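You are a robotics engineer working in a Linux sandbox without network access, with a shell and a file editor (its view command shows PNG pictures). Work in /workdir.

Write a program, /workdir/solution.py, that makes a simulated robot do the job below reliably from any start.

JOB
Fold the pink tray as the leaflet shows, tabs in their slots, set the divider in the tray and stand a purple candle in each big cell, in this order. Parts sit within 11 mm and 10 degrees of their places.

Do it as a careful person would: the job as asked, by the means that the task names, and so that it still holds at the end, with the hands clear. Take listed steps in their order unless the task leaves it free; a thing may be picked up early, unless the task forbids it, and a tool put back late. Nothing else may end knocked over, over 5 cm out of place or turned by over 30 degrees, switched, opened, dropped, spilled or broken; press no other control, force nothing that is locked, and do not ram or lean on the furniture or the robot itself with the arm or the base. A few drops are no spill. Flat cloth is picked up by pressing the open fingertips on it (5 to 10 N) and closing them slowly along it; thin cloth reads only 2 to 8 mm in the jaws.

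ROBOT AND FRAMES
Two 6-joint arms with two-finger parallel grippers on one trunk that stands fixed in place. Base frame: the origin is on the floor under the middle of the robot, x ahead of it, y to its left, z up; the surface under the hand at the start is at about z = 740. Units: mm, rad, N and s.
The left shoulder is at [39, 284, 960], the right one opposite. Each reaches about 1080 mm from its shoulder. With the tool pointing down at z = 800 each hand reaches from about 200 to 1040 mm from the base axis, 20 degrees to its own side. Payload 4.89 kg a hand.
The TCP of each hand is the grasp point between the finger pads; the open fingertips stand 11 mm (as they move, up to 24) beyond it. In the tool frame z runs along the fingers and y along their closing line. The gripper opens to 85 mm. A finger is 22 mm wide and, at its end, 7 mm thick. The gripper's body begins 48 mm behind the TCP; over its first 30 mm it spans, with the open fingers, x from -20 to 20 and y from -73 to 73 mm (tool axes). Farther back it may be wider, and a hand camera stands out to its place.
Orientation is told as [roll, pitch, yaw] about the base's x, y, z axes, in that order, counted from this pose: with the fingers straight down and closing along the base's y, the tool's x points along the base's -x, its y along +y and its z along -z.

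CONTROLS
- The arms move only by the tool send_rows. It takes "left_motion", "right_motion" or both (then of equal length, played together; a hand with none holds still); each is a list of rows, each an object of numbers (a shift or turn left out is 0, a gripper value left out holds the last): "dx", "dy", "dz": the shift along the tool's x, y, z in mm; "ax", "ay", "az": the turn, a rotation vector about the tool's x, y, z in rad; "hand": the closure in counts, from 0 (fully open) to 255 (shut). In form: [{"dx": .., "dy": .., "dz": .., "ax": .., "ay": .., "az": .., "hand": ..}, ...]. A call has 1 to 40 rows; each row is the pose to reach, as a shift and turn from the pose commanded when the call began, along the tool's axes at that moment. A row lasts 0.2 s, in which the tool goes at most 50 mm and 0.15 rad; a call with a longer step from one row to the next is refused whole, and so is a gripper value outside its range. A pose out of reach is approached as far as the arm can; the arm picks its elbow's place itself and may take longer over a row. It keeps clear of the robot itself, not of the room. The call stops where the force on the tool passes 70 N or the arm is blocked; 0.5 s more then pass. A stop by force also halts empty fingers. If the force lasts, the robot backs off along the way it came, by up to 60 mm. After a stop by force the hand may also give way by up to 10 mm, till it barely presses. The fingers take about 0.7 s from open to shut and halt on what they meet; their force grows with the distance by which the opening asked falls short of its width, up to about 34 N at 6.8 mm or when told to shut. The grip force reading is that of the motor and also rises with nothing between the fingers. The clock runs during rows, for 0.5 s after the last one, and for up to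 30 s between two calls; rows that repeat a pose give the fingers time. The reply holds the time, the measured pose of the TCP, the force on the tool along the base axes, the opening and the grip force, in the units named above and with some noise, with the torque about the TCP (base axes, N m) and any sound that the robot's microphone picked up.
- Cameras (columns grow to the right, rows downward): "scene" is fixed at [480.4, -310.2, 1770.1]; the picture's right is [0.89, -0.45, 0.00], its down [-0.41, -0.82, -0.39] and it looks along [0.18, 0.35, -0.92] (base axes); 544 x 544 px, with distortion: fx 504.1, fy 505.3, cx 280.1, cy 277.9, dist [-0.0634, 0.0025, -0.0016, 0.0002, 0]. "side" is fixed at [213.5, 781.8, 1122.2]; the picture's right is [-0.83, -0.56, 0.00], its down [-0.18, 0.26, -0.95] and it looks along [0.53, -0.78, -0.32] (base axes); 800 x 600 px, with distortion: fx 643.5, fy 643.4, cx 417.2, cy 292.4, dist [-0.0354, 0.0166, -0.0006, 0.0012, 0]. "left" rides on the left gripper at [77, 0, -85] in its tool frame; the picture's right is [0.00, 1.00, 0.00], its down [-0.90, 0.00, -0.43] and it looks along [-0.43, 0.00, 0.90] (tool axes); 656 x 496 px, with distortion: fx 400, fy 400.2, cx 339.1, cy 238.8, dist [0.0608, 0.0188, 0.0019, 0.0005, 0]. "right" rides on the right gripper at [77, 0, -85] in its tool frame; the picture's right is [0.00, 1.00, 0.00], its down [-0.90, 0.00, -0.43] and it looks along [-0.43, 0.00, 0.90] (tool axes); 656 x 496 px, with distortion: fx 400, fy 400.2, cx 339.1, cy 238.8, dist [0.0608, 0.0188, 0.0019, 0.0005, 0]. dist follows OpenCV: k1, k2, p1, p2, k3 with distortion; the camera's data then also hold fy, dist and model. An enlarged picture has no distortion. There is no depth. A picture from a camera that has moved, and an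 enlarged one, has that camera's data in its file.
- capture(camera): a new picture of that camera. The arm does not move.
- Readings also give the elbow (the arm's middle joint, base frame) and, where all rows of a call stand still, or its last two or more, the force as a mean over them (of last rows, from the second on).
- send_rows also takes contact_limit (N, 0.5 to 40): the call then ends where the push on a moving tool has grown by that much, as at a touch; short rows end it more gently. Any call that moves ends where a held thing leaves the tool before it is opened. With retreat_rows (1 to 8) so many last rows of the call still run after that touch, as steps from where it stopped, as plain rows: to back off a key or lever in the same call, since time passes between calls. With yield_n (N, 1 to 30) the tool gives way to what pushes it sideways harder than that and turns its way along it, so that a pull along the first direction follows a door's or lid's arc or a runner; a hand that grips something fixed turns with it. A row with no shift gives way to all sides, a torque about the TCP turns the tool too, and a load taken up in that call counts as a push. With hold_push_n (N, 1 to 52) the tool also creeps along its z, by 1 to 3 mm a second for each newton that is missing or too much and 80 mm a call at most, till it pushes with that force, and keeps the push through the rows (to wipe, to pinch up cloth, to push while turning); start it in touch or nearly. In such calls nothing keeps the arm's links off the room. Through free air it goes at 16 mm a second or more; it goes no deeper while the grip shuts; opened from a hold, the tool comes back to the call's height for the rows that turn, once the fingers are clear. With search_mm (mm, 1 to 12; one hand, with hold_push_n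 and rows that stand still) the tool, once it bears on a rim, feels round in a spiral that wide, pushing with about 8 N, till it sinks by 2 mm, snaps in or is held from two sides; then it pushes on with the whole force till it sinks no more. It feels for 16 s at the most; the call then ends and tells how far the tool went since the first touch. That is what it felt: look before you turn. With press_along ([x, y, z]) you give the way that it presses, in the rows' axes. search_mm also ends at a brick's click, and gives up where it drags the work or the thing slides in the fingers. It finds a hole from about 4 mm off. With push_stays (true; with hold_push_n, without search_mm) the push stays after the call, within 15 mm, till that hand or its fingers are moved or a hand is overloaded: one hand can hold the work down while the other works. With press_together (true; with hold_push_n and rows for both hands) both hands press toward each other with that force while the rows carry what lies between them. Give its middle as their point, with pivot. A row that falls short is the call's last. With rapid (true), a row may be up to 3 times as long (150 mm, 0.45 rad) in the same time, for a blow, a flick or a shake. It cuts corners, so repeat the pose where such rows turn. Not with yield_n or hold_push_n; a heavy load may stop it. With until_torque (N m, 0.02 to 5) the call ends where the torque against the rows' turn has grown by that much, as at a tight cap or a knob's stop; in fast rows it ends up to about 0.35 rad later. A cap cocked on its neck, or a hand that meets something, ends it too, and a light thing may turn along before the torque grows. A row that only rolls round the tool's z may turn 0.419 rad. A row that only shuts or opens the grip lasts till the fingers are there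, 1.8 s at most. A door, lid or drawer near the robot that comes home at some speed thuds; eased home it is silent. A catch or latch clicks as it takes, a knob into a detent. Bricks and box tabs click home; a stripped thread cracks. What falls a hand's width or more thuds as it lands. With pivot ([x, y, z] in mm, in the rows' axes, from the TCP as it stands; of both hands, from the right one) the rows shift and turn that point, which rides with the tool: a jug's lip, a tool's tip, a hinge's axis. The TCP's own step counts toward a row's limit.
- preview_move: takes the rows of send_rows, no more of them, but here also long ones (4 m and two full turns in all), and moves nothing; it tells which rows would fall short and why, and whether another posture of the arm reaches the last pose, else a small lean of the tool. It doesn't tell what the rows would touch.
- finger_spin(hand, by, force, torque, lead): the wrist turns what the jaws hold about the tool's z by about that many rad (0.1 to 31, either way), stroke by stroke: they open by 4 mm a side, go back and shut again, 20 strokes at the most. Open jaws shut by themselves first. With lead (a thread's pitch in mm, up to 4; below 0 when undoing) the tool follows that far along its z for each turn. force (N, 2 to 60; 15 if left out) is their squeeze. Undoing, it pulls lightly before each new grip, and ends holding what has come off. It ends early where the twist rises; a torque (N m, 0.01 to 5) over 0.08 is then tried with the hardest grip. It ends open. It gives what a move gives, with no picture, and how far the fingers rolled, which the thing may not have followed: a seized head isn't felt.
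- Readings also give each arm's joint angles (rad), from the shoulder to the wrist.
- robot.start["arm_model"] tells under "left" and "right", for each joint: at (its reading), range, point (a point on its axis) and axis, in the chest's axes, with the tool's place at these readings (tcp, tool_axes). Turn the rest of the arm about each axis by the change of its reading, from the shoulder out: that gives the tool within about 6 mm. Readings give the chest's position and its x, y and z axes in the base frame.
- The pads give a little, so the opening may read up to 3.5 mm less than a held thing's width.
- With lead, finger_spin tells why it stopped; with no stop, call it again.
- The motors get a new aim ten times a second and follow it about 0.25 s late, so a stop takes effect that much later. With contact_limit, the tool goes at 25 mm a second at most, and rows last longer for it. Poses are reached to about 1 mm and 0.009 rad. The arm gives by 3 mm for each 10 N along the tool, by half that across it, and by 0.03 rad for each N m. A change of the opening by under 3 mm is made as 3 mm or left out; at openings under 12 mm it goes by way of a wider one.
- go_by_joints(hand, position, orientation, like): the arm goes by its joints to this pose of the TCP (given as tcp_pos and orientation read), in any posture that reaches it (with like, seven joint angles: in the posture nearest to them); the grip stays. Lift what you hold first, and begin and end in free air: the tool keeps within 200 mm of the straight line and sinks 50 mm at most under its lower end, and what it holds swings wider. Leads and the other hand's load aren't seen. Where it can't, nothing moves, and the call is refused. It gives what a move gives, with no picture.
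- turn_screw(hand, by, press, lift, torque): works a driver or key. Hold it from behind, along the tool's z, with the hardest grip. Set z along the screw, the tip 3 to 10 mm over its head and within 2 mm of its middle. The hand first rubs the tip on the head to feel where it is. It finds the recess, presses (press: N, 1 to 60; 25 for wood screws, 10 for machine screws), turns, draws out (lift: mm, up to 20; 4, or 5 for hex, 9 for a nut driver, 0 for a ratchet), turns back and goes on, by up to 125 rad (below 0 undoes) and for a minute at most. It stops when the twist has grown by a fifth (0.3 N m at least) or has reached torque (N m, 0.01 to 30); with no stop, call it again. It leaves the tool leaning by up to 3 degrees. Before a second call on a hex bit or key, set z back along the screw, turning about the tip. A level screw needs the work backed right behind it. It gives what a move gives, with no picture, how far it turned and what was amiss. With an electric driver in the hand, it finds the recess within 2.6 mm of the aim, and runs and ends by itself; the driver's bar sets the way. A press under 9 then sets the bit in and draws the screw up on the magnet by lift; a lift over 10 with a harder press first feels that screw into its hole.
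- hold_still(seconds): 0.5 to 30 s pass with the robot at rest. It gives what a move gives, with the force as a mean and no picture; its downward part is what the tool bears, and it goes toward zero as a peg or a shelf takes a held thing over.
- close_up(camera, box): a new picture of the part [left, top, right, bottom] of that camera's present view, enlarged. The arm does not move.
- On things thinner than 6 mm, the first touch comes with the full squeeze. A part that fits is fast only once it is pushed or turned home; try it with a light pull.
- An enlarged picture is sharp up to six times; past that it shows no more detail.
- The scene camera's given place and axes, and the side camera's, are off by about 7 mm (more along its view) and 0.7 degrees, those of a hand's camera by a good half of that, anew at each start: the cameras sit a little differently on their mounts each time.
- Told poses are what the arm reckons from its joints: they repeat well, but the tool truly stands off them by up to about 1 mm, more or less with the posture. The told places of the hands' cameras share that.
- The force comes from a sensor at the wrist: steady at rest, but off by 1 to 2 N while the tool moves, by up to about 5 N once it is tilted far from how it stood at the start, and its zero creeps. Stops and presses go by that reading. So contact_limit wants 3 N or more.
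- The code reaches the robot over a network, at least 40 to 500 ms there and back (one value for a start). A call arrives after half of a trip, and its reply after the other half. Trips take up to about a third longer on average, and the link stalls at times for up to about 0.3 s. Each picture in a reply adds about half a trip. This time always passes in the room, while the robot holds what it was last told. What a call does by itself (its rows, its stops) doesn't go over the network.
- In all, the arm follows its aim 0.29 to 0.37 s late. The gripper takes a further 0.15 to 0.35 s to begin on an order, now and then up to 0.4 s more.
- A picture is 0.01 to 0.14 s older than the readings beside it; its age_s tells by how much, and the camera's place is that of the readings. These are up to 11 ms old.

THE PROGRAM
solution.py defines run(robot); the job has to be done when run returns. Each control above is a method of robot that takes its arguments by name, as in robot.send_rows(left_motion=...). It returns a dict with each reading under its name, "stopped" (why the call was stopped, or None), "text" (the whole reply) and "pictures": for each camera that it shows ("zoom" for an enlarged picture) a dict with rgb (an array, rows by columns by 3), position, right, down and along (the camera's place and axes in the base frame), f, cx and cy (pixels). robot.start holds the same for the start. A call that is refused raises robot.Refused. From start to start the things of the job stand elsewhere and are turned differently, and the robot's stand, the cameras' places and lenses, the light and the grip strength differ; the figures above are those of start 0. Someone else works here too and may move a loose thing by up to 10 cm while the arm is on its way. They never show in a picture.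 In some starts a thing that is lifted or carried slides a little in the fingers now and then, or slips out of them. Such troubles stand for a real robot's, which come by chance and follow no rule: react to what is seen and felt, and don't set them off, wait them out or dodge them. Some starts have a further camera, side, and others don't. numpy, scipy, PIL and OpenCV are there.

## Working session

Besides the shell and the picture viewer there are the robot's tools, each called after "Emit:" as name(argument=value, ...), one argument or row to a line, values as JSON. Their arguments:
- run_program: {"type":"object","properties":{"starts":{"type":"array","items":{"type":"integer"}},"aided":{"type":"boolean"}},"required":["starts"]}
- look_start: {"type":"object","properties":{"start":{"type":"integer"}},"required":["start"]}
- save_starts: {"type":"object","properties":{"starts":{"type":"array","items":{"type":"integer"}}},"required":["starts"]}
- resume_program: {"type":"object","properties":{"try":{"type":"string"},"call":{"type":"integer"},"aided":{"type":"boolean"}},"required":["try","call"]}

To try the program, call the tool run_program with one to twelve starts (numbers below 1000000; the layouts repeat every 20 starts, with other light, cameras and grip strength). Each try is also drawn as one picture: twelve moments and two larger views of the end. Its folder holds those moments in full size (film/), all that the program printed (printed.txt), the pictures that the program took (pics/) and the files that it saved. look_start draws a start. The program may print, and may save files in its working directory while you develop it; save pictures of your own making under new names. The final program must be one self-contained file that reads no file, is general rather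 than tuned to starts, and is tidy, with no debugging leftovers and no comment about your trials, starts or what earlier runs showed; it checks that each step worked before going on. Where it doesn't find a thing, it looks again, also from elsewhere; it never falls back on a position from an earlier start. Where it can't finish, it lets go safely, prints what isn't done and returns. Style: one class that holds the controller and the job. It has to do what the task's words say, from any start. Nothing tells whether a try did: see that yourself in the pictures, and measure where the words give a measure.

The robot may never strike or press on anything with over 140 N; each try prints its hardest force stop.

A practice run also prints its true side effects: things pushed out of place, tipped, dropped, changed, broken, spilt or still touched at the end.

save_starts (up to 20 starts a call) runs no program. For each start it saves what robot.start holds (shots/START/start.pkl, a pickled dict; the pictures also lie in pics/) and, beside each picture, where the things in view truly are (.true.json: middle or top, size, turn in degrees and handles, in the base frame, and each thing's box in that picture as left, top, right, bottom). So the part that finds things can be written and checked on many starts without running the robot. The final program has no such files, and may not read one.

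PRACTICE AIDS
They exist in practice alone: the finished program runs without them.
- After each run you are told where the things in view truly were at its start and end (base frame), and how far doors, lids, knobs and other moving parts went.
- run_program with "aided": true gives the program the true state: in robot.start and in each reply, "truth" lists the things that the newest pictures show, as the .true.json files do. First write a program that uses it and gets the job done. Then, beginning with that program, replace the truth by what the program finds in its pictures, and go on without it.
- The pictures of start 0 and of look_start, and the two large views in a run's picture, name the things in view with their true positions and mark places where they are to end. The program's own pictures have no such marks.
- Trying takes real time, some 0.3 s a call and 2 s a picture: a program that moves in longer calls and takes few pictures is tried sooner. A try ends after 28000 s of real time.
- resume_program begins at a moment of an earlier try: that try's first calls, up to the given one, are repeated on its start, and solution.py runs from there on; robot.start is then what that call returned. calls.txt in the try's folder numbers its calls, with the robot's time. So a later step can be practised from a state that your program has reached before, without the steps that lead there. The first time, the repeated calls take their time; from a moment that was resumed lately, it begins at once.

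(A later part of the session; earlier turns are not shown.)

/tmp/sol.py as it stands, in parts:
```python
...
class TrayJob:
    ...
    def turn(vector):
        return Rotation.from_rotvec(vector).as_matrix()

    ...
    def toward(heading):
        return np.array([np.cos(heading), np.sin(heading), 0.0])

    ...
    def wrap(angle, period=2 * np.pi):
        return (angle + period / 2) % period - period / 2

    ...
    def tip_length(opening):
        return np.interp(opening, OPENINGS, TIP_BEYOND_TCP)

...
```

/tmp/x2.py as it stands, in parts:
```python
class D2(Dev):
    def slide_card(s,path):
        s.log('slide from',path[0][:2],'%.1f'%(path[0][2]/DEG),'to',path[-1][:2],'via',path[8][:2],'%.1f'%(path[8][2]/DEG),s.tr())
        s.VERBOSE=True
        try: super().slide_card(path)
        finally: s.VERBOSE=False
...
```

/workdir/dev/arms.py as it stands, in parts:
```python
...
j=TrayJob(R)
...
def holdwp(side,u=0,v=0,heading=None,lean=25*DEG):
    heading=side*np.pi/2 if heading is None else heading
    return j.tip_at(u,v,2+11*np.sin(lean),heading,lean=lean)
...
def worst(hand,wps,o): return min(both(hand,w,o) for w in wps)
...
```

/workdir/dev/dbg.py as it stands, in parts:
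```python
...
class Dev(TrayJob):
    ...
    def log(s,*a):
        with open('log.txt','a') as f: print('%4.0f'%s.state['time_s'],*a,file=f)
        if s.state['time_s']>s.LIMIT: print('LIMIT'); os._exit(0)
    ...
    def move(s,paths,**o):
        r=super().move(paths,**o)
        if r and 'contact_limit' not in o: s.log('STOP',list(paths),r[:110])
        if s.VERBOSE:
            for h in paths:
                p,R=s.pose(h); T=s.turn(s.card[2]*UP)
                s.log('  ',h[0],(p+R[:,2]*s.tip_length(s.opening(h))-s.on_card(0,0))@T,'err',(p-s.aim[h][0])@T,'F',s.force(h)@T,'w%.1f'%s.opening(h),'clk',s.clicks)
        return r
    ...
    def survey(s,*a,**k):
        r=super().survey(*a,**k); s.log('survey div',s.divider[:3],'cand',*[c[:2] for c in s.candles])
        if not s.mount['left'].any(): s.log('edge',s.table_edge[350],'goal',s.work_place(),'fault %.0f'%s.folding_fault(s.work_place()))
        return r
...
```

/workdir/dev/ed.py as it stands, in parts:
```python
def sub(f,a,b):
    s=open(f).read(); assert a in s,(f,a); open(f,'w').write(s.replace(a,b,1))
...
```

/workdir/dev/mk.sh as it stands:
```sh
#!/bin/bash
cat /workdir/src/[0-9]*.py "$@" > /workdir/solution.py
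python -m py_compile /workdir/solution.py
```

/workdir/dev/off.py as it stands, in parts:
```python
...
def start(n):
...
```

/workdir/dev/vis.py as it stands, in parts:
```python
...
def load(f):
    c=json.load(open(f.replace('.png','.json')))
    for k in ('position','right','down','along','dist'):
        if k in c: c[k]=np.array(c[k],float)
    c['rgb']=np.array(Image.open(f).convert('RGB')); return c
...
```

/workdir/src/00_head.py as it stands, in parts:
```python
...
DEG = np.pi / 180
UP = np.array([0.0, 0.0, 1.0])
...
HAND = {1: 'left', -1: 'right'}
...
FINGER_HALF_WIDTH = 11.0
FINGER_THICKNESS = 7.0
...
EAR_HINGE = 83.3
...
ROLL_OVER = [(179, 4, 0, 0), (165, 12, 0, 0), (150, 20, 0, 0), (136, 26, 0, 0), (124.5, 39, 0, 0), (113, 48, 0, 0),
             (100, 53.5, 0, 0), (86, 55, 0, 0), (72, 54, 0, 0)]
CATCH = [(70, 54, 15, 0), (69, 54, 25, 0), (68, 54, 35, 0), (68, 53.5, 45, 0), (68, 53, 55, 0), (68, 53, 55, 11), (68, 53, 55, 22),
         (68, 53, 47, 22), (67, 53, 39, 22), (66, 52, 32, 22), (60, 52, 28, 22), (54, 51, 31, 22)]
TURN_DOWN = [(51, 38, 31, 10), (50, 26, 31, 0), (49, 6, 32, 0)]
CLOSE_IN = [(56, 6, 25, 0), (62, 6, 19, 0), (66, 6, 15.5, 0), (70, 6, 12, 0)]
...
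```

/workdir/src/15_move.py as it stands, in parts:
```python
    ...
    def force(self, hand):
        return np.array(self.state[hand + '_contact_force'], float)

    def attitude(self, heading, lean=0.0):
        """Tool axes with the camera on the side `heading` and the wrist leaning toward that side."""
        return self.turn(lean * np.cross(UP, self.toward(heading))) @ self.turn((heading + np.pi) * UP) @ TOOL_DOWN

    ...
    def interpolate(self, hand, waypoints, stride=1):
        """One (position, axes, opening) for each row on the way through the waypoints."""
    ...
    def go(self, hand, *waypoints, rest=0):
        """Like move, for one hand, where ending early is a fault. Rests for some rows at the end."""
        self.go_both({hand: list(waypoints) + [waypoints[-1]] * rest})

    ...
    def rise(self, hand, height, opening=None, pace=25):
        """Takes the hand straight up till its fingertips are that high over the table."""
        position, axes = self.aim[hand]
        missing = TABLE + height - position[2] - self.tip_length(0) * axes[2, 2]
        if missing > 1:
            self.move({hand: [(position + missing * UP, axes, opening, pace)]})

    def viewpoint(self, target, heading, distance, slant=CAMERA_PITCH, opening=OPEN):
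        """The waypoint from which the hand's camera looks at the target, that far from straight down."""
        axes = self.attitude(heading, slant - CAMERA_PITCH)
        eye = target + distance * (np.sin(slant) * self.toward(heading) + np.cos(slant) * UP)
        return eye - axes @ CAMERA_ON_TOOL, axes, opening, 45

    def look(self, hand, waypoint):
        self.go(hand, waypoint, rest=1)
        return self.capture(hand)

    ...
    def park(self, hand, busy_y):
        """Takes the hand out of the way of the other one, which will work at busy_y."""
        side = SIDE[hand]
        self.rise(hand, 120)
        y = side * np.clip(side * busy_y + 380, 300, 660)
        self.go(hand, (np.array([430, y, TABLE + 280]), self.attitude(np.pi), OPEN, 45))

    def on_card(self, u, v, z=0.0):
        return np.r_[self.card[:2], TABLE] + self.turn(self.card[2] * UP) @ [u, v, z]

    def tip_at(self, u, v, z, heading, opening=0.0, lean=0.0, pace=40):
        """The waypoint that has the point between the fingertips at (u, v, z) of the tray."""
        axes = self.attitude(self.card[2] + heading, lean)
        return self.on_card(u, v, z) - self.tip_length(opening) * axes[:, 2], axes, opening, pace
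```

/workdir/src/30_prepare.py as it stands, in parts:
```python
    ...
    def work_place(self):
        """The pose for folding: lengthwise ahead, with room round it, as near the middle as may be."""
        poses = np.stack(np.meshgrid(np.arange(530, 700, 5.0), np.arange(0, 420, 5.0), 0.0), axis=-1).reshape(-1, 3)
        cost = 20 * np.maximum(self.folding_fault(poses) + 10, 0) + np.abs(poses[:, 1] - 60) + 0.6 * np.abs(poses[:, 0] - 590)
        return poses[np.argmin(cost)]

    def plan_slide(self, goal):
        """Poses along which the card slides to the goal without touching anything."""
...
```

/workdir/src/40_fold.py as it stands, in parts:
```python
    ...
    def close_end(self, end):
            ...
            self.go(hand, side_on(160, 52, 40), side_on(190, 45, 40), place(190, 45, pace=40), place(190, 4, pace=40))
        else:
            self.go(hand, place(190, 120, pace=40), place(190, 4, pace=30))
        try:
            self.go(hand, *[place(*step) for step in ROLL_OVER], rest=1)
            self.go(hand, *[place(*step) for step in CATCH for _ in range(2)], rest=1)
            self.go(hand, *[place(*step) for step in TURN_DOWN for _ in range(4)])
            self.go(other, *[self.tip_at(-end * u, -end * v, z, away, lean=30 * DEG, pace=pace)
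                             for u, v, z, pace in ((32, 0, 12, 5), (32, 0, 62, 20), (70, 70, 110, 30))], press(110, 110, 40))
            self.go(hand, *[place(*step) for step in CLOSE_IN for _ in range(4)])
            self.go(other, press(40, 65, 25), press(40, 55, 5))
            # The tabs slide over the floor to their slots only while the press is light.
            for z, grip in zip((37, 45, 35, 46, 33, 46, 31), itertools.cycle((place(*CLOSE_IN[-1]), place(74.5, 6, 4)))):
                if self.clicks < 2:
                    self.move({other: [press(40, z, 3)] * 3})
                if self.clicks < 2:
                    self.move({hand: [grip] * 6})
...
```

```bash
cd /workdir; cut -c1-220 runs/056_start4125/log.txt | head -120
```

```text
   0 >> make_tray
   6 survey div [606.  -64.7 770.6] cand [616.  66.] [722.  70.] [ 780. -150.]
   6 edge 432.0 goal [570. 240.   0.] fault -10
  14 card l [627.6 383.4] -89.7  sh0.51 @634,387,741/90
  14 slide from [627.6 383.4] -89.7 to [570. 240.] via [598.8 311.7] -44.8 @634,387,741/90
  19    l [110.1   0.3  69.6] err [ 0.1  0.3 -0.2] F [0.1 0.3 0.7] w69.2 clk 0
  19      M [0.03, 0.03, 0.01] [-0.003, 0.0, -1.564]
  22    l [110.4   0.1   8. ] err [0.4 0.1 0.2] F [-0.2  0.   0.7] w69.2 clk 0
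  22      M [-0.01, -0.01, 0.02] [-0.001, 0.0, -1.564]
  27    l [110.7  -0.7   0.5] err [ 0.7 -0.7  3.1] F [-1.4 -1.4  8.9] w71.1 clk 0
  27      M [0.01, -0.03, -0.2] [-0.005, 0.0, -0.419]
  29    l [110.   -0.1 116.9] err [ 0.1 -0.  -0.4] F [-0.4 -0.4  0.4] w69.2 clk 0
  29      M [0.04, -0.09, -0.03] [-0.004, 0.002, -0.415]
  31 card l [593.1 303.9] -41.0  sh0.53 @595,307,741/139
  31 slide from [593.1 303.9] -41.0 to [570. 240.] via [581.6 271.9] -20.5 @595,307,741/139
  35    l [110.1  -0.1  69.7] err [ 0.1 -0.1 -0.1] F [ 0.7 -0.3  1.1] w69.2 clk 0
  35      M [0.1, 0.03, 0.0] [-0.004, 0.002, -0.719]
  38    l [110.3  -0.1   7.7] err [ 0.3 -0.  -0.1] F [ 0.4 -0.   1.1] w69.2 clk 0
  38      M [0.05, 0.04, 0.01] [-0.002, 0.002, -0.719]
  42    l [111.4  -1.1   1. ] err [ 1.3 -1.1  3.8] F [ 0.2 -2.3  8.1] w70.7 clk 0
  42      M [0.03, -0.04, -0.13] [-0.003, -0.007, -0.002]
  44    r [-139.9 -539.7  268.6] err [ 0.1  0.3 -0.3] F [-0.2 -0.3 -0.2] w85.1 clk 0
  44      M [-0.02, 0.05, -0.01] [-0.002, -0.004, 0.002]
  46    l [109.8   0.3 116.7] err [-0.3  0.3 -0.6] F [0.  0.1 0. ] w69.2 clk 0
  46      M [0.01, 0.0, -0.02] [-0.002, -0.004, 0.002]
  48 card l [583.7 274.5] -20.1  sh0.56 @582,277,741/159
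  48 slide from [583.7 274.5] -20.1 to [570. 240.] via [576.8 257.2] -10.1 @582,277,741/159
  52    l [110.2   0.2  70. ] err [0.2 0.2 0.2] F [ 0.8 -0.5  0.9] w69.2 clk 0
  52      M [0.11, 0.09, 0.01] [0.0, 0.0, -0.353]
  55    l [110.    0.    8.2] err [0.  0.  0.4] F [-0.2 -0.1  0.4] w69.2 clk 0
  55      M [0.0, -0.03, -0.01] [0.002, 0.0, -0.353]
  59    l [111.8  -0.6   0.8] err [ 1.7 -0.6  3.7] F [ 1.5 -1.6  7.9] w70.3 clk 0
  59      M [0.08, 0.02, -0.12] [-0.002, -0.005, -0.005]
  60    l [109.7  -0.2 117.1] err [-0.3 -0.2 -0.2] F [ 0.5  0.1 -0.2] w69.2 clk 0
  60      M [-0.01, 0.06, -0.02] [0.0, -0.002, -0.002]
  63 card l [577.1 269.3] -16.0  sh0.54 @574,266,741/165
  63 slide from [577.1 269.3] -16.0 to [570. 240.] via [573.6 254.7] -8.0 @574,266,741/165
  66    l [109.8  -0.1  69.9] err [-0.1 -0.   0.1] F [ 0.3 -0.4  0.5] w69.2 clk 0
  66      M [0.07, 0.01, 0.0] [-0.003, 0.004, -0.276]
  69    l [110.1  -0.2   8. ] err [ 0.1 -0.2  0.2] F [ 0.5 -0.2  1. ] w69.2 clk 0
  69      M [0.05, 0.06, 0.0] [-0.003, 0.002, -0.276]
  73    l [111.5   0.3   1. ] err [1.4 0.3 3.9] F [1.1 0.8 9.6] w70.3 clk 0
  73      M [0.05, -0.04, -0.18] [-0.002, -0.004, -0.011]
  75    l [109.9   0.2 117.7] err [-0.2  0.3  0.4] F [0.3 0.1 0.3] w69.2 clk 0
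  75      M [0.0, 0.02, -0.02] [-0.003, -0.004, -0.002]
  77 card l [574.8 264.8] -13.5  sh0.55 @572,262,741/167
  77 slide from [574.8 264.8] -13.5 to [570. 240.] via [572.4 252.4] -6.8 @572,262,741/167
  80    l [110.2   0.1  70.1] err [0.2 0.  0.3] F [-0.2 -0.6  0.7] w69.2 clk 0
  80      M [0.07, -0.04, 0.0] [0.002, 0.0, -0.234]
  84    l [110.5   0.1   7.9] err [0.5 0.1 0.1] F [0.3 0.3 0.6] w69.2 clk 0
  84      M [-0.02, 0.05, -0.01] [0.002, 0.0, -0.234]
  87    l [111.2  -0.3   0.8] err [ 1.1 -0.3  3.7] F [-0.5  0.   9. ] w70.3 clk 0
  87      M [0.06, -0.03, -0.2] [0.0, -0.007, -0.011]
  90    r [-139.9 -539.7  268.6] err [ 0.1  0.3 -0.3] F [ 0.3 -0.2  0. ] w85.1 clk 0
  90      M [0.01, 0.03, -0.02] [0.0, -0.004, 0.002]
  91    l [109.8   0.1 116.7] err [-0.3  0.1 -0.6] F [ 0.3 -0.2  0.2] w69.2 clk 0
  91      M [0.02, 0.04, -0.03] [0.0, -0.004, 0.002]
  94 card l [572.3 255.7] -9.0  sh0.57 @570,257,741/170
  94 slide from [572.3 255.7] -9.0 to [570. 240.] via [571.1 247.8] -4.5 @570,257,741/170
  97    l [109.7   0.   69.4] err [-0.3  0.  -0.4] F [ 0.1 -0.2  1. ] w69.2 clk 0
  97      M [0.02, 0.0, 0.0] [-0.002, 0.002, -0.155]
 100    l [109.9  -0.1   7.7] err [-0.  -0.  -0.1] F [0.2 0.1 0.9] w69.2 clk 0
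 100      M [0.0, 0.03, 0.0] [-0.002, 0.002, -0.155]
 104    l [111.    0.    0.6] err [0.9 0.1 3.5] F [ 1.2 -1.   8.3] w70.3 clk 0
 104      M [0.04, 0.08, -0.16] [-0.004, -0.005, -0.003]
 106    r [-139.9 -539.7  268.6] err [ 0.1  0.3 -0.3] F [ 0.4 -0.6  0. ] w85.1 clk 0
 106      M [0.07, 0.01, -0.02] [-0.002, -0.002, 0.002]
 108    l [109.4  -0.1 117.1] err [-0.7 -0.1 -0.2] F [ 0.  -0.4  0.1] w69.2 clk 0
 108      M [0.07, -0.02, -0.03] [-0.002, -0.004, 0.002]
 110 card l [572.5 259.8] -10.7  sh0.56 @570,256,741/170
 110 slide from [572.5 259.8] -10.7 to [570. 240.] via [571.3 249.9] -5.4 @570,256,741/170
 113    l [109.8  -0.   70. ] err [-0.2 -0.   0.2] F [ 0.1 -0.2  0.4] w69.2 clk 0
 113      M [0.03, 0.0, 0.0] [-0.002, 0.003, -0.183]
 117    l [109.9   0.1   8.1] err [-0.   0.1  0.3] F [ 0.4 -0.2  1. ] w69.2 clk 0
 117      M [0.05, 0.02, 0.01] [-0.002, 0.003, -0.183]
 120    l [111.4  -0.    0.7] err [1.3 0.  3.6] F [ 0.6 -0.2  8.7] w70.3 clk 0
 120      M [0.15, 0.0, -0.19] [0.0, -0.007, -0.009]
 122    l [109.3   0.3 117.8] err [-0.8  0.3  0.5] F [ 0.4 -0.6  0.1] w69.2 clk 0
 122      M [0.09, 0.06, -0.02] [-0.002, -0.005, -0.002]
 124 card l [572.1 257.5] -9.9  sh0.57 @569,254,741/171
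 124 slide from [572.1 257.5] -9.9 to [570. 240.] via [571.1 248.7] -4.9 @569,254,741/171
 128    l [109.9   0.3  69.7] err [-0.1  0.3 -0.1] F [ 0.  -0.8  0.7] w69.2 clk 0
 128      M [0.12, -0.03, 0.0] [0.002, 0.0, -0.173]
 131    l [110.    0.1   7.9] err [0.  0.  0.1] F [ 0.7 -0.1  0.8] w69.2 clk 0
 131      M [0.05, 0.08, 0.0] [0.002, 0.0, -0.173]
 135    l [111.1  -0.2   1. ] err [ 1.  -0.2  3.9] F [ 1.5 -0.1  8.6] w70.3 clk 0
 135      M [0.05, 0.06, -0.16] [-0.002, -0.005, -0.005]
 136    l [109.5  -0.4 117.6] err [-0.5 -0.4  0.3] F [0.  0.2 0.6] w69.2 clk 0
 136      M [-0.03, -0.02, -0.02] [-0.002, -0.002, 0.0]
 139 card l [571.2 252. ] -7.1  sh0.57 @569,253,741/172
 139 slide from [571.2 252. ] -7.1 to [570. 240.] via [570.6 246. ] -3.5 @569,253,741/172
 142    l [109.7   0.4  69.8] err [-0.2  0.4  0. ] F [ 0.2 -0.5  0.4] w69.2 clk 0
 142      M [0.07, 0.02, 0.0] [0.003, 0.004, -0.122]
 145    l [110.    0.2   8.3] err [0.1 0.2 0.5] F [ 0.  -0.4  1.5] w69.2 clk 0
 145      M [0.07, -0.02, -0.01] [0.003, 0.004, -0.122]
 149    l [111.1  -0.9   0.7] err [ 1.1 -0.9  3.6] F [ 0.9 -0.4  9.9] w70.3 clk 0
 149      M [0.08, 0.01, -0.17] [0.002, 0.0, -0.004]
 151    l [109.7  -0.3 117.3] err [-0.3 -0.3  0. ] F [0.6 0.  0.2] w69.2 clk 0
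 151      M [-0.01, 0.07, -0.02] [0.0, 0.0, 0.0]
 153 card l [572.  256.4] -8.9  sh0.55 @569,253,741/172
 153 slide from [572.  256.4] -8.9 to [570. 240.] via [571.  248.2] -4.5 @569,253,741/172
 157    l [110.2  -0.1  69.8] err [ 0.2 -0.1  0. ] F [-0.4 -0.5  1.2] w69.2 clk 0
 157      M [0.07, -0.07, 0.01] [-0.002, 0.004, -0.152]
 160    l [110.    0.1   7.7] err [-0.   0.1 -0.1] F [ 0.5 -0.5  1.1] w69.2 clk 0
 160      M [0.1, 0.05, -0.01] [-0.002, 0.002, -0.152]
 163    l [111.3  -0.2   0.9] err [ 1.2 -0.2  3.8] F [ 0.7 -0.2  8.7] w70.3 clk 0
 163      M [0.1, 0.05, -0.19] [0.0, -0.007, -0.009]
 165    l [109.6  -0.2 117.2] err [-0.5 -0.2 -0.1] F [ 0.  -0.2  0.7] w69.2 clk 0
 165      M [0.03, 0.0, -0.03] [-0.002, -0.005, -0.003]
 182 calib 4 [568.  251.9] -7.71 [-0.2  4.1 13.5] [ 0.4 -0.3  0.3] sh0.84 @569,252,741/173
 203 calib 4 [567.8 251.3] -6.51 [ 5.  -0.6  5.4] [ 0.5  0.2 -0.9] sh0.82 @569,252,741/173
 207 insp [568.2 251.9] -7.4  sh0.79 @569,252,741/173 clk 0
 207 >> raise_wall 1
 217    l [ -0.3 133.3 100.7] err [-0.4 -0.2  0.7] F [ 0.2 -1.   1.6] w0.0 clk 0
 217      M [0.16, 0.0, 0.0] [0.004, -0.005, -1.707]
 219    l [ -0.8 120.1  10.7] err [-0.8 -0.5  0.7] F [-0.3  0.3  0.6] w0.0 clk 0
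 219      M [-0.03, -0.05, 0.0] [-0.002, 0.001, -1.707]
 221    l [ -0.8 119.4  -0.3] err [-0.8 -0.2  0.7] F [-0.5 -0.5  1.1] w0.0 clk 0
 221      M [0.08, -0.09, 0.0] [-0.002, 0.001, -1.707]
 222    l [ -1.  119.4  -0.6] err [-1.  -0.2  1.1] F [ 0.2 -0.1  2. ] w0.0 clk 0
```

```bash
cd /workdir; cat > /tmp/x3.py <<'E'
def run(robot):
    print(robot.start['text'][:2500])
E
dev/mk.sh dev/dbg.py /tmp/x3.py; python - <<'E'
import json,glob
for n in (212,213,217,231,232,236,255,256,260,272,273,277,288,289,293,304,305,309,320,321):
    f=glob.glob('/workdir/runs/055_start4125/pics/%03d_*.json'%n)[0]; d=json.load(open(f)); print(f[-14:],[round(x) for x in d['position']],[round(x,2) for x in d['right']])
E
cat runs/055_start4125/calls.txt | sed -n 170,232p | tr '\n' ';'
```

```text
/212_left.json [608, 497, 1008] [0.99, -0.15, 0.0]
213_right.json [534, 15, 1008] [-0.99, 0.15, 0.0]
/217_left.json [608, 497, 1009] [0.99, -0.15, 0.0]
/231_left.json [611, 497, 1009] [0.99, -0.16, 0.0]
232_right.json [533, 16, 1007] [-0.99, 0.16, -0.0]
/236_left.json [611, 497, 1010] [0.99, -0.16, 0.0]
/255_left.json [613, 498, 1009] [0.99, -0.16, -0.0]
256_right.json [533, 17, 1008] [-0.99, 0.16, 0.0]
/260_left.json [613, 498, 1009] [0.99, -0.16, -0.0]
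/272_left.json [604, 499, 1009] [0.98, -0.18, 0.0]
273_right.json [516, 20, 1008] [-0.98, 0.18, 0.0]
/277_left.json [604, 498, 1010] [0.98, -0.18, 0.0]
/288_left.json [596, 505, 1009] [0.98, -0.19, 0.0]
289_right.json [499, 26, 1007] [-0.98, 0.2, 0.0]
/293_left.json [595, 504, 1009] [0.98, -0.19, 0.0]
/304_left.json [585, 507, 1009] [0.98, -0.21, 0.01]
305_right.json [485, 31, 1008] [-0.98, 0.21, 0.0]
/309_left.json [584, 507, 1009] [0.98, -0.21, 0.01]
/320_left.json [577, 511, 1008] [0.97, -0.22, 0.01]
321_right.json [468, 36, 1008] [-0.97, 0.22, -0.0]
170 407.5 s send_rows;171 408.5 s send_rows;172 412.3 s send_rows;173 412.4 s capture;174 412.7 s capture;175 414.9 s send_rows;176 417.9 s send_rows;177 420.1 s send_rows;178 420.2 s capture;179 429.2 s send_rows;180 431.8 s send_rows;181 433.7 s send_rows;182 437.2 s send_rows;183 446.0 s send_rows;184 447.1 s send_rows;185 449.1 s send_rows;186 451.7 s send_rows;187 452.7 s send_rows;188 454.6 s send_rows;189 459.3 s send_rows;190 459.4 s capture;191 459.7 s capture;192 463.0 s send_rows;193 466.0 s send_rows;194 468.2 s send_rows;195 468.3 s capture;196 472.1 s send_rows;197 473.9 s send_rows;198 475.8 s send_rows;199 478.1 s send_rows;200 480.3 s send_rows;201 483.6 s send_rows;202 486.0 s send_rows;203 490.0 s send_rows;204 497.1 s send_rows;205 504.4 s send_rows;206 508.7 s send_rows;207 510.9 s send_rows;208 513.1 s send_rows;209 514.8 s send_rows;210 516.2 s send_rows;211 519.0 s send_rows;212 519.1 s capture;213 519.4 s capture;214 522.9 s send_rows;215 525.9 s send_rows;216 528.1 s send_rows;217 528.3 s capture;218 531.5 s send_rows;219 538.7 s send_rows;220 545.8 s send_rows;221 550.2 s send_rows;222 552.4 s send_rows;223 554.4 s send_rows;224 556.2 s send_rows;225 557.7 s send_rows;226 560.5 s send_rows;227 560.6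 s capture;228 560.9 s capture;229 564.4 s send_rows;230 567.4 s send_rows;231 569.6 s send_rows;232 569.7 s capture;
```

Emit:
resume_program(
  try="055_start4125",
  call=222,
  aided=true,
)

```text
start 4125: the program ran to its end; ended at 552 s after 0 calls; force stops 0; side effects: market tray left side is still touched; market tray left inner is still touched; picture: runs/057_start4125/film.png
truly, at the start (base frame, mm): pink tray middle [634.0, 387.0, 741.0], turned 90.0 degrees; card divider middle [614.0, -68.0, 762.0], turned -29.0 degrees; blossom candle middle [721.0, 77.0, 773.0], turned -51.0 degrees; blossom candle middle [614.0, 68.0, 773.0], turned 108.0 degrees; blossom candle middle [783.0, -146.0, 759.0], turned -173.0 degrees; pink tray back wall middle [554.0, 386.0, 741.0], turned to -0.0 degrees (shut 90.0, open 0.0); pink tray right back ear middle [556.0, 494.0, 741.0], turned to -0.0 degrees (shut 90.0, open 0.0); pink tray left back ear middle [557.0, 279.0, 741.0], turned to 0.0 degrees (shut 90.0, open 0.0); pink tray right outer wall middle [634.0, 496.0, 741.0], turned to 0.0 degrees (shut 90.0, open 0.0); pink tray left outer wall middle [635.0, 277.0, 741.0], turned to 0.0 degrees (shut 90.0, open 0.0); pink tray right wall top middle [633.0, 522.0, 741.0], turned to -0.0 degrees (shut 90.0, open 0.0); pink tray left wall top middle [635.0, 252.0, 741.0], turned to -0.0 degrees (shut 90.0, open 0.0); pink tray front wall middle [714.0, 387.0, 741.0], turned to -0.0 degrees (shut 90.0, open 0.0); pink tray right inner wall middle [633.0, 548.0, 741.0], turned to -0.0 degrees (shut 90.0, open 0.0); pink tray left inner wall middle [635.0, 226.0, 741.0], turned to -0.0 degrees (shut 90.0, open 0.0); pink tray right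 front ear middle [712.0, 495.0, 741.0], turned to -0.0 degrees (shut 90.0, open 0.0)
truly, at the end (base frame, mm): pink tray middle [562.0, 261.0, 741.0], turned 170.0 degrees; card divider middle [614.0, -68.0, 762.0], turned -29.0 degrees; blossom candle middle [721.0, 77.0, 773.0], turned -51.0 degrees; blossom candle middle [614.0, 68.0, 773.0], turned 108.0 degrees; blossom candle middle [783.0, -146.0, 759.0], turned -173.0 degrees; pink tray left inner wall middle [632.0, 249.0, 775.0], turned to 129.2 degrees (shut 90.0, open 0.0); pink tray left outer wall middle [647.0, 246.0, 765.0], turned to 89.9 degrees (shut 90.0, open 0.0); pink tray left wall top middle [646.0, 246.0, 790.0], turned to 12.3 degrees (shut 90.0, open 0.0); pink tray left back ear middle [638.0, 212.0, 766.0], turned to 89.5 degrees (shut 90.0, open 0.0); pink tray left front ear middle [651.0, 281.0, 767.0], turned to 89.5 degrees (shut 90.0, open 0.0); pink tray right back ear middle [471.0, 242.0, 766.0], turned to 83.1 degrees (shut 90.0, open 0.0); pink tray right front ear middle [484.0, 312.0, 767.0], turned to 84.4 degrees (shut 90.0, open 0.0); pink tray back wall middle [552.0, 203.0, 764.0], turned to 81.8 degrees (shut 90.0, open 0.0); pink tray front wall middle [573.0, 320.0, 764.0], turned to 80.9 degrees (shut 90.0, open 0.0); pink tray right outer wall middle [455.0, 281.0, 741.0], turned to 0.1 degrees (shut 90.0, open 0.0); pink tray right wall top middle [429.0, 285.0, 741.0], turned to -0.0 degrees (shut 90.0, open 0.0)
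truly, parts that move: pink tray back wall turns from 90 (shut) to 0 (open) degrees: -0 at the start, -0 to 139.1 on the way, 81.8 at the end; pink tray right back ear turns from 90 (shut) to 0 (open) degrees: -0 at the start, -3.5 to 151.9 on the way, 83.1 at the end; pink tray left back ear turns from 90 (shut) to 0 (open) degrees: 0 at the start, -3.5 to 153.7 on the way, 89.5 at the end; pink tray right outer wall turns from 90 (shut) to 0 (open) degrees: 0 at the start, 0 to 0.2 on the way, 0.1 at the end; pink tray left outer wall turns from 90 (shut) to 0 (open) degrees: 0 at the start, -0.1 to 90.5 on the way, 89.9 at the end; pink tray right wall top turns from 90 (shut) to 0 (open) degrees: -0 at the start, -0 to -0 on the way, -0 at the end; pink tray left wall top turns from 90 (shut) to 0 (open) degrees: -0 at the start, -0 to 18.1 on the way, 12.3 at the end; pink tray front wall turns from 90 (shut) to 0 (open) degrees: -0 at the start, -0 to 139 on the way, 80.9 at the end
time_s: 552.4
left_tcp_pos: [631.7, 246.1, 769.4]
left_orientation: [-0.003, -0.006, -1.754]
left_contact_force: [0.2, -0.8, 1.6]
left_moment: [0.12, 0.06, 0.02]
left_grip_width: 31.2
left_finger_force: 0.8
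left_joint angles: [0.066, 0.583, 0.0, 1.871, 2.45, 1.566, -1.688]
left_elbow: [293.0, 397.2, 1315.1]
right_tcp_pos: [520.0, 258.4, 813.9]
right_orientation: [-0.002, -0.523, 0.611]
right_contact_force: [0.6, -2.5, 0.1]
right_moment: [0.3, 0.06, 0.14]
right_grip_width: 0.0
right_finger_force: 19.2
right_joint angles: [0.846, 0.852, 0.0, 1.464, 2.827, 1.689, 0.204]
right_elbow: [267.0, -176.1, 1239.8]
right hand out of reach, approached as far as the arm can: row 7 (row 7: the arm would meet the other arm; short by 8.0 mm and 0.0 rad)
right joints allow a turn about the tool's z of: [2.793, -3.142]
chest position: [0.2, 0.0, 959.9]
chest axes: [[1.0, 0.0, 0.0], [0.0, 1.0, 0.0], [0.0, 0.0, 1.0]]
```

```bash
cd /workdir; cat dev/arms.py; ls dev; cat dev/ed.py; grep -h "goal" runs/05[0-4]*/log.txt runs/04[5-9]*/log.txt | sort -k5 | uniq | head -50
```

```text
import sys,pickle,itertools,numpy as np
sys.path.insert(0,'/workdir')
import importlib, solution as S
from solution import *
from scipy.spatial import cKDTree
class R: start=pickle.load(open('/workdir/shots/0/start.pkl','rb'))
j=TrayJob(R)
def line(a,b,r,name,n=12): return [(a+(b-a)*t,r,name) for t in np.linspace(0,1,n)]
def spheres(hand,wp):
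    p,A,op,_=wp; z=A[:,2]; W=p-242*z; h=j.arm_heading(hand,W); fwd=j.toward(h); across=j.toward(h+np.pi/2); inside=-SIDE[hand]*across
    link=np.cross(z,across); link/=np.linalg.norm(link); P2=W-100*link; P1=P2-127*inside; B=j.base[hand]
    d=P1-B; x,zz=d@fwd,d[2]; L=np.hypot(x,zz); c=(425**2+L*L-392**2)/(2*425*L); a=np.arctan2(zz,x)+np.arccos(min(c,1))
    E=B+425*(np.cos(a)*fwd+np.sin(a)*UP)+6*inside
    s=line(W-20*z,W+100*z,40,'w3')+line(W+100*z,W+130*z,38,'gbase',3)+line(P2-20*link,W,40,'w2')+line(P1-20*inside,P2,40,'w1')+line(E,P1,40,'fore',25)+line(E,E+140*inside,58,'elbow')+line(E+132*inside,B+138*inside,52,'upper',25)
    t=np.linspace(0,1,5)
    def box(c,name):
        c=np.array(c,float); pts=np.concatenate([(c[:,None]*k+c[None]*(1-k)).reshape(-1,3) for k in (0,.25,.5)]); return [(p+A@q,0,name) for q in np.unique(pts.round(1),axis=0)]
    for b in j.gripper_boxes(op): s+=box(b,'finger')
    s+=box(list(itertools.product((-20,20),(-min(73,op/2+45),min(73,op/2+45)),(-78,-48))),'body')+box(list(itertools.product(*HAND_BOXES[1])),'body2')+box(list(itertools.product(*HAND_BOXES[3])),'cam')
    return np.array([a for a,_,_ in s]),np.array([a for _,a,_ in s]),[a for _,_,a in s],L
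from scipy.spatial.distance import cdist
def gap(l,r):
    a,ra,na,La=spheres('left',l); b,rb,nb,Lb=spheres('right',r)
    D=cdist(a,b)-ra[:,None]-rb[None]; i,k=np.unravel_index(D.argmin(),D.shape); return D[i,k],na[i],nb[k],max(La,Lb)
def holdwp(side,u=0,v=0,heading=None,lean=25*DEG):
    heading=side*np.pi/2 if heading is None else heading
    return j.tip_at(u,v,2+11*np.sin(lean),heading,lean=lean)
def both(hand,wp,o): return gap(wp,o) if hand=='left' else gap(o,wp)
def worst(hand,wps,o): return min(both(hand,w,o) for w in wps)
def endpath(end,heading=None):
    heading=end*np.pi/2 if heading is None else heading
    return [j.tip_at(end*(u+7+op/2),0,z,heading,op) for u,z,op in ROLL_OVER[6:]+TURN_DOWN]
if __name__=='__main__':
  for pose in [(592,266,5.5),(572,232,-1),(577,229,-1.5),(601,121,0),(605,67,-2),(600,315,0),(560,315,0),(560,60,0),(620,180,10),(620,180,-10)]:
    j.card[:3]=pose[0],pose[1],pose[2]*DEG; o=[]
    for end in (1,-1):
        g=worst(HAND[end],endpath(end),holdwp(-end,u=-end*35,heading=end*np.pi/2+135*DEG)); o.append('end%d %.0f %s/%s L%.0f'%(end,*g))
        lean=40*DEG; pr=j.tip_at(end*82,-end*(40-11*np.cos(lean)),40+11*np.sin(lean),-end*np.pi/2,lean=lean)
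        o.append('press %.0f %s/%s L%.0f'%both(HAND[end],endpath(end)[-1],pr))
    for side in (1,-1):
        h=holdwp(-side,v=-side*8)
        g=worst(HAND[side],[j.tip_at(e*u,side*(v+op/2),15,np.pi,op) for e in (1,-1) for u,v,op in ((66,17,40),(95,31,40),(66,40,17))],h); o.append('ear%d %.0f %s/%s L%.0f'%(side,*g))
        c,s=np.cos(143*DEG),np.sin(143*DEG); lean=15*DEG
        g=both(HAND[side],j.tip_at(0,side*(56+32*c+s+11*np.cos(lean)),1+32*s-c-11*np.sin(lean),side*np.pi/2,lean=lean),h); o.append('wall %.0f %s/%s'%g[:3])
    print(pose,' | '.join(o))
arms.py
dbg.py
e1.py
e10.py
e11.py
e2.py
e3.py
e4.py
e5.py
e6.py
e7.py
e8.py
e9.py
ed.py
final_v1.py
fold1.py
fold2.py
l.sh
lg.sh
lib.py
mk.sh
mont.py
off.py
rv.py
s.sh
sheet.py
traypose.npy
vis.py
def sub(f,a,b):
    s=open(f).read(); assert a in s,(f,a); open(f,'w').write(s.replace(a,b,1))
def between(f,a,b,new):
    s=open(f).read(); i=s.index(a); k=s.index(b,i) if b else len(s); open(f,'w').write(s[:i]+new+s[k:])
   7 edge 430.0 goal [555.  60.   0.] fault -10
   8 edge 436.0 goal [565.  60.   0.] fault -12
   8 edge 438.0 goal [565. 200.   0.] fault -13
   5 edge 440.0 goal [565. 230.   0.] fault -10
   6 edge 436.0 goal [575.  60.   0.] fault -12
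   8 edge 434.0 goal [575.  95.   0.] fault -10
   8 edge 438.0 goal [575. 120.   0.] fault -12
   6 edge 436.0 goal [575. 150.   0.] fault -10
   6 edge 438.0 goal [575. 165.   0.] fault -12
   6 edge 434.0 goal [575. 170.   0.] fault -10
   7 edge 436.0 goal [575. 230.   0.] fault -12
   5 edge 438.0 goal [575. 235.   0.] fault -10
   6 edge 440.0 goal [580. 160.   0.] fault -11
   7 edge 482.0 goal [600. 240.   0.] fault -11
   6 edge 486.0 goal [605.  70.   0.] fault -12
   6 edge 486.0 goal [605. 230.   0.] fault -14
```

```bash
cd /workdir; dev/mk.sh; cat > /tmp/a.py <<'E'
import sys; sys.path.insert(0,'/workdir/dev')
from arms import *
def place(end,u,z,opening=0.0,tilt=0.0):
    heading=end*np.pi/2
    axes = j.turn(tilt * DEG * np.cross(UP, end * j.toward(j.card[2]))) @ j.attitude(j.card[2] + heading)
    back = axes @ [0, -FINGER_THICKNESS - opening / 2, j.tip_length(opening)]
    return j.on_card(end * u, 0, z) - back, axes, opening, 0
def press(end,v,z):
    lean=40*DEG
    return j.tip_at(end * EAR_HINGE, -end * (v - FINGER_HALF_WIDTH * np.cos(lean)), z + FINGER_HALF_WIDTH * np.sin(lean), -end*np.pi/2, lean=lean)
def path(hand,wps):
    j.aim[hand]=wps[0][:2]
    return [(p,a,0,0) for p,a,_ in j.interpolate(hand,[(p,a,0,15) for p,a,_,_ in wps])]
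def f(g): return '%3.0f %s/%s'%g[:3]
for pose in [(562,261,-10),(568,252,-7),(570,240,0),(570,260,10),(570,300,-10),(570,300,0),(600,240,-8),(555,60,-10),(555,60,10),(565,150,-10),(565,150,10)]:
    j.card[:3]=pose[0],pose[1],pose[2]*DEG
    for end in (1,-1):
        hand,other=HAND[end],HAND[-end]; away=end*np.pi/2+135*DEG
        h=holdwp(-end,u=-end*32,heading=away,lean=30*DEG)
        td=place(end,*TURN_DOWN[-1])
        o=['roll '+f(worst(hand,[place(end,*s) for s in ROLL_OVER[5:]+CATCH[::3]+TURN_DOWN],h))]
        for name,R in (('old',((32,0,12),(32,0,62),(70,70,110))),('new',((32,0,12),(50,18,62),(85,75,110)))):
            ws=[j.tip_at(-end*u,-end*v,z,away,lean=30*DEG) for u,v,z in R]
            o.append(name+' '+f(worst(other,path(other,ws),td))+' sw '+f(worst(other,path(other,[ws[-1],press(end,110,110)]),td)))
        o.append('press '+f(worst(other,[press(end,40,z) for z in (65,45,31)],place(end,*CLOSE_IN[-1]))))
        print(pose,end,' | '.join(o))
E
python /tmp/a.py
```

```text
(562, 261, -10) 1 roll  32 body/finger | old   7 w2/w3 sw  40 body2/finger | new  29 w2/w3 sw  43 body2/finger | press   2 body/finger
(562, 261, -10) -1 roll  32 finger/body | old  30 finger/body sw  40 finger/body2 | new  31 finger/body sw  43 finger/body2 | press   2 finger/body
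(568, 252, -7) 1 roll  32 body/finger | old  12 w2/w3 sw  40 body2/finger | new  31 body/finger sw  43 body2/finger | press   2 body/finger
(568, 252, -7) -1 roll  32 finger/body | old  30 finger/body sw  40 finger/body2 | new  31 finger/body sw  43 finger/body2 | press   2 finger/body
(570, 240, 0) 1 roll  32 body/finger | old  23 w2/w3 sw  40 body2/finger | new  31 body/finger sw  43 body2/finger | press   2 body/finger
(570, 240, 0) -1 roll  32 finger/body | old  30 finger/body sw  40 finger/body2 | new  31 finger/body sw  43 finger/body2 | press   2 finger/body
(570, 260, 10) 1 roll  32 body/finger | old  30 body/finger sw  40 body2/finger | new  31 body/finger sw  43 body2/finger | press   2 body/finger
(570, 260, 10) -1 roll  32 finger/body | old  30 finger/body sw  40 finger/body2 | new  31 finger/body sw  43 finger/body2 | press   2 finger/body
(570, 300, -10) 1 roll  30 w2/w3 | old   3 w2/w3 sw  37 w2/body2 | new  25 w2/w3 sw  43 body2/finger | press   2 body/finger
(570, 300, -10) -1 roll  32 finger/body | old  30 finger/body sw  40 finger/body2 | new  31 finger/body sw  43 finger/body2 | press   2 finger/body
(570, 300, 0) 1 roll  32 body/finger | old  14 w2/w3 sw  40 body2/finger | new  31 body/finger sw  43 body2/finger | press   2 body/finger
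(570, 300, 0) -1 roll  32 finger/body | old  30 finger/body sw  40 finger/body2 | new  31 finger/body sw  43 finger/body2 | press   2 finger/body
(600, 240, -8) 1 roll  32 body/finger | old  12 w2/w3 sw  40 body2/finger | new  31 body/finger sw  43 body2/finger | press   2 body/finger
(600, 240, -8) -1 roll  32 finger/body | old  30 finger/body sw  40 finger/body2 | new  31 finger/body sw  43 finger/body2 | press   2 finger/body
(555, 60, -10) 1 roll  32 body/finger | old  30 body/finger sw  40 body2/finger | new  31 body/finger sw  43 body2/finger | press   2 body/finger
(555, 60, -10) -1 roll  32 finger/body | old  30 finger/body sw  40 finger/body2 | new  31 finger/body sw  43 finger/body2 | press   2 finger/body
(555, 60, 10) 1 roll  32 body/finger | old  30 body/finger sw  40 body2/finger | new  31 body/finger sw  43 body2/finger | press   2 body/finger
(555, 60, 10) -1 roll  32 finger/body | old  30 finger/body sw  40 finger/body2 | new  31 finger/body sw  43 finger/body2 | press   2 finger/body
(565, 150, -10) 1 roll  32 body/finger | old  22 w2/w3 sw  40 body2/finger | new  31 body/finger sw  43 body2/finger | press   2 body/finger
(565, 150, -10) -1 roll  32 finger/body | old  30 finger/body sw  40 finger/body2 | new  31 finger/body sw  43 finger/body2 | press   2 finger/body
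(565, 150, 10) 1 roll  32 body/finger | old  30 body/finger sw  40 body2/finger | new  31 body/finger sw  43 body2/finger | press   2 body/finger
(565, 150, 10) -1 roll  32 finger/body | old  30 finger/body sw  40 finger/body2 | new  31 finger/body sw  43 finger/body2 | press   2 finger/body
```

```bash
cd /workdir; python - <<'E'
import sys; sys.path.insert(0,'dev')
from ed import *
sub('src/40_fold.py','((32, 0, 12, 5), (32, 0, 62, 20), (70, 70, 110, 30))','((32, 0, 12, 5), (50, 18, 62, 20), (85, 75, 110, 30))')
E
cat > /tmp/x4.py <<'E'
class X(Dev):
    def tp(s):
        s.look('left', s.viewpoint(s.on_card(0, 0) + [40, 0, 0], np.pi, 430))
        t=[t for t in s.truth if t['name']=='pink tray'][0]
        s.card[:3]=t['centre'][0],t['centre'][1],s.wrap(t['yaw']*DEG,np.pi); return s.card[:3].copy()
    def stroke(s,name,dyaw,u=110,op=70,z=-3,zig=0,n=8):
        a=s.card[:3].copy(); h=np.pi
        s.go('left', s.tip_at(u, 0, 40, h, op), s.tip_at(u,0,8,h,op,pace=15))
        w=[s.tip_at(u,0,z,h,op,pace=3)]*2
        for k in range(1,n+1):
            s.card[:3]=a+[zig*[0,1,0,-1][k%4],0,dyaw*DEG*k/n]
            w.append(s.tip_at(u,0,z,h,op,pace=9))
        s.move({'left':w+w[-1:]}); F=s.force('left'); M=s.state['left_moment']; want=s.card[:3].copy()
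        s.rise('left',110); b=s.tp()
        s.log(name,'asked',dyaw,'got %.0f'%((b[2]-a[2])/DEG),'pos err',b[:2]-want[:2],'F',F,'M',M)
def run(robot):
    j=X(robot); j.survey(); goal=j.work_place(); j.park('right',140)
    for _ in range(2):
        j.tp(); j.slide_card(j.plan_slide(goal+[15,30,0]))
    j.tp()
    for name,k in (('base',{}),('wide',dict(op=84)),('inner',dict(u=158)),('zig',dict(zig=12)),('hard',dict(z=-9)),('light',dict(z=-.5)),('slow',dict(n=24)),('zig+wide',dict(zig=12,op=80)),('zig20',dict(zig=20))):
        for d in (12,-12): j.stroke(name,d,**k)
E
dev/mk.sh dev/dbg.py /tmp/x4.py
```

```text
(no output)
```

Emit:
run_program(
  starts=[4125],
  aided=true,
)

```text
start 4125: the program ran to its end; ended at 291 s after 140 calls; force stops 0; side effects: none; picture: runs/058_start4125/film.png
truly, at the start (base frame, mm): pink tray middle [634.0, 387.0, 741.0], turned 90.0 degrees; card divider middle [614.0, -68.0, 762.0], turned -29.0 degrees; blossom candle middle [721.0, 77.0, 773.0], turned -51.0 degrees; blossom candle middle [614.0, 68.0, 773.0], turned 108.0 degrees; blossom candle middle [783.0, -146.0, 759.0], turned -173.0 degrees; pink tray back wall middle [554.0, 386.0, 741.0], turned to -0.0 degrees (shut 90.0, open 0.0); pink tray right back ear middle [556.0, 494.0, 741.0], turned to -0.0 degrees (shut 90.0, open 0.0); pink tray left back ear middle [557.0, 279.0, 741.0], turned to 0.0 degrees (shut 90.0, open 0.0); pink tray right outer wall middle [634.0, 496.0, 741.0], turned to 0.0 degrees (shut 90.0, open 0.0); pink tray left outer wall middle [635.0, 277.0, 741.0], turned to 0.0 degrees (shut 90.0, open 0.0); pink tray right wall top middle [633.0, 522.0, 741.0], turned to -0.0 degrees (shut 90.0, open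 0.0); pink tray left wall top middle [635.0, 252.0, 741.0], turned to -0.0 degrees (shut 90.0, open 0.0); pink tray front wall middle [714.0, 387.0, 741.0], turned to -0.0 degrees (shut 90.0, open 0.0); pink tray right inner wall middle [633.0, 548.0, 741.0], turned to -0.0 degrees (shut 90.0, open 0.0); pink tray left inner wall middle [635.0, 226.0, 741.0], turned to -0.0 degrees (shut 90.0, open 0.0); pink tray right front ear middle [712.0, 495.0, 741.0], turned to -0.0 degrees (shut 90.0, open 0.0)
truly, at the end (base frame, mm): pink tray middle [595.0, 296.0, 741.0], turned 163.0 degrees; card divider middle [614.0, -68.0, 762.0], turned -29.0 degrees; blossom candle middle [721.0, 77.0, 773.0], turned -51.0 degrees; blossom candle middle [614.0, 68.0, 773.0], turned 108.0 degrees; blossom candle middle [783.0, -146.0, 759.0], turned -173.0 degrees; pink tray right outer wall middle [490.0, 328.0, 741.0], turned to 0.0 degrees (shut 90.0, open 0.0); pink tray right back ear middle [470.0, 252.0, 741.0], turned to 0.0 degrees (shut 90.0, open 0.0); pink tray right wall top middle [466.0, 335.0, 741.0], turned to -0.0 degrees (shut 90.0, open 0.0); pink tray back wall middle [572.0, 220.0, 741.0], turned to 0.1 degrees (shut 90.0, open 0.0); pink tray right inner wall middle [441.0, 342.0, 741.0], turned to -0.0 degrees (shut 90.0, open 0.0); pink tray right front ear middle [515.0, 402.0, 741.0], turned to 0.0 degrees (shut 90.0, open 0.0); pink tray front wall middle [618.0, 372.0, 741.0], turned to 0.1 degrees (shut 90.0, open 0.0); pink tray left outer wall middle [700.0, 264.0, 741.0], turned to -0.0 degrees (shut 90.0, open 0.0); pink tray left back ear middle [676.0, 190.0, 741.0], turned to 0.3 degrees (shut 90.0, open 0.0); pink tray left front ear middle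 [721.0, 340.0, 741.0], turned to 0.3 degrees (shut 90.0, open 0.0); pink tray left wall top middle [725.0, 257.0, 741.0], turned to 1.0 degrees (shut 90.0, open 0.0)
truly, parts that move: pink tray back wall turns from 90 (shut) to 0 (open) degrees: -0 at the start, -0 to 0.1 on the way, 0.1 at the end; pink tray right back ear turns from 90 (shut) to 0 (open) degrees: -0 at the start, -0 to -0 on the way, 0 at the end; pink tray left back ear turns from 90 (shut) to 0 (open) degrees: 0 at the start, 0 to 0.3 on the way, 0.3 at the end; pink tray right outer wall turns from 90 (shut) to 0 (open) degrees: 0 at the start, 0 to 0 on the way, 0 at the end; pink tray left outer wall turns from 90 (shut) to 0 (open) degrees: 0 at the start, 0 to 0.1 on the way, -0 at the end; pink tray right wall top turns from 90 (shut) to 0 (open) degrees: -0 at the start, -0 to -0 on the way, -0 at the end; pink tray left wall top turns from 90 (shut) to 0 (open) degrees: -0 at the start, -0.2 to 1.3 on the way, 1 at the end; pink tray front wall turns from 90 (shut) to 0 (open) degrees: -0 at the start, -0 to 0.1 on the way, 0.1 at the end
```

```bash
cd /workdir; cat $(ls -d runs/058*)/log.txt
```

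```text
   6 survey div [606.3 -65.7 769.2] cand [614.  66.] [722.  70.] [ 780. -150.]
   6 edge 432.0 goal [570. 240.   0.] fault -10
  63 base asked 12 got 9 pos err [ 0. -1.] F [-0.1 -2.9  9. ] M [-0.16, 0.04, -0.09]
  74 base asked -12 got -9 pos err [1. 0.] F [1.7 1.5 6.9] M [0.2, 0.07, 0.05]
  87 wide asked 12 got 9 pos err [0. 0.] F [-0.9 -2.5  7.4] M [-0.08, -0.07, -0.08]
 100 wide asked -12 got -10 pos err [1. 1.] F [1.  2.5 8.9] M [0.26, 0.02, 0.04]
 113 inner asked 12 got 9 pos err [ 2. -1.] F [-1.2 -2.8  8.5] M [-0.22, 0.06, -0.05]
 127 inner asked -12 got -9 pos err [0. 0.] F [1.2 3.2 8.2] M [0.13, -0.07, 0.0]
 139 zig asked 12 got 11 pos err [0. 2.] F [-3.2 -0.8  7.9] M [0.0, 0.04, -0.04]
 154 zig asked -12 got -11 pos err [0. 0.] F [-3.1  0.6  9.6] M [0.0, 0.04, -0.03]
 167 hard asked 12 got 10 pos err [0. 2.] F [-2.1 -7.4 19. ] M [-0.46, 0.11, -0.14]
 180 hard asked -12 got -9 pos err [-1. -1.] F [ 1.6  6.5 16.3] M [0.44, -0.11, 0.04]
 191 light asked 12 got 10 pos err [0. 0.] F [-0.5 -2.4  5.4] M [0.03, 0.06, -0.05]
 201 light asked -12 got -9 pos err [0. 1.] F [0.5 1.1 5.2] M [-0.05, 0.01, 0.04]
 218 slow asked 12 got 10 pos err [1. 0.] F [ 0.  -3.9  8.5] M [-0.07, 0.05, -0.06]
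 234 slow asked -12 got -11 pos err [-1.  0.] F [0.5 3.  8.8] M [0.26, 0.02, 0.04]
 249 zig+wide asked 12 got 10 pos err [ 0. -2.] F [-3.6 -1.1  9. ] M [-0.11, 0.0, -0.03]
 263 zig+wide asked -12 got -11 pos err [0. 1.] F [-3.2  1.5  7.9] M [0.06, -0.02, 0.01]
 277 zig20 asked 12 got 12 pos err [0. 0.] F [-2.6 -1.4  8.1] M [0.01, 0.07, -0.08]
 291 zig20 asked -12 got -12 pos err [-1.  3.] F [-3.6  0.5  9.1] M [-0.06, 0.05, -0.01]
```

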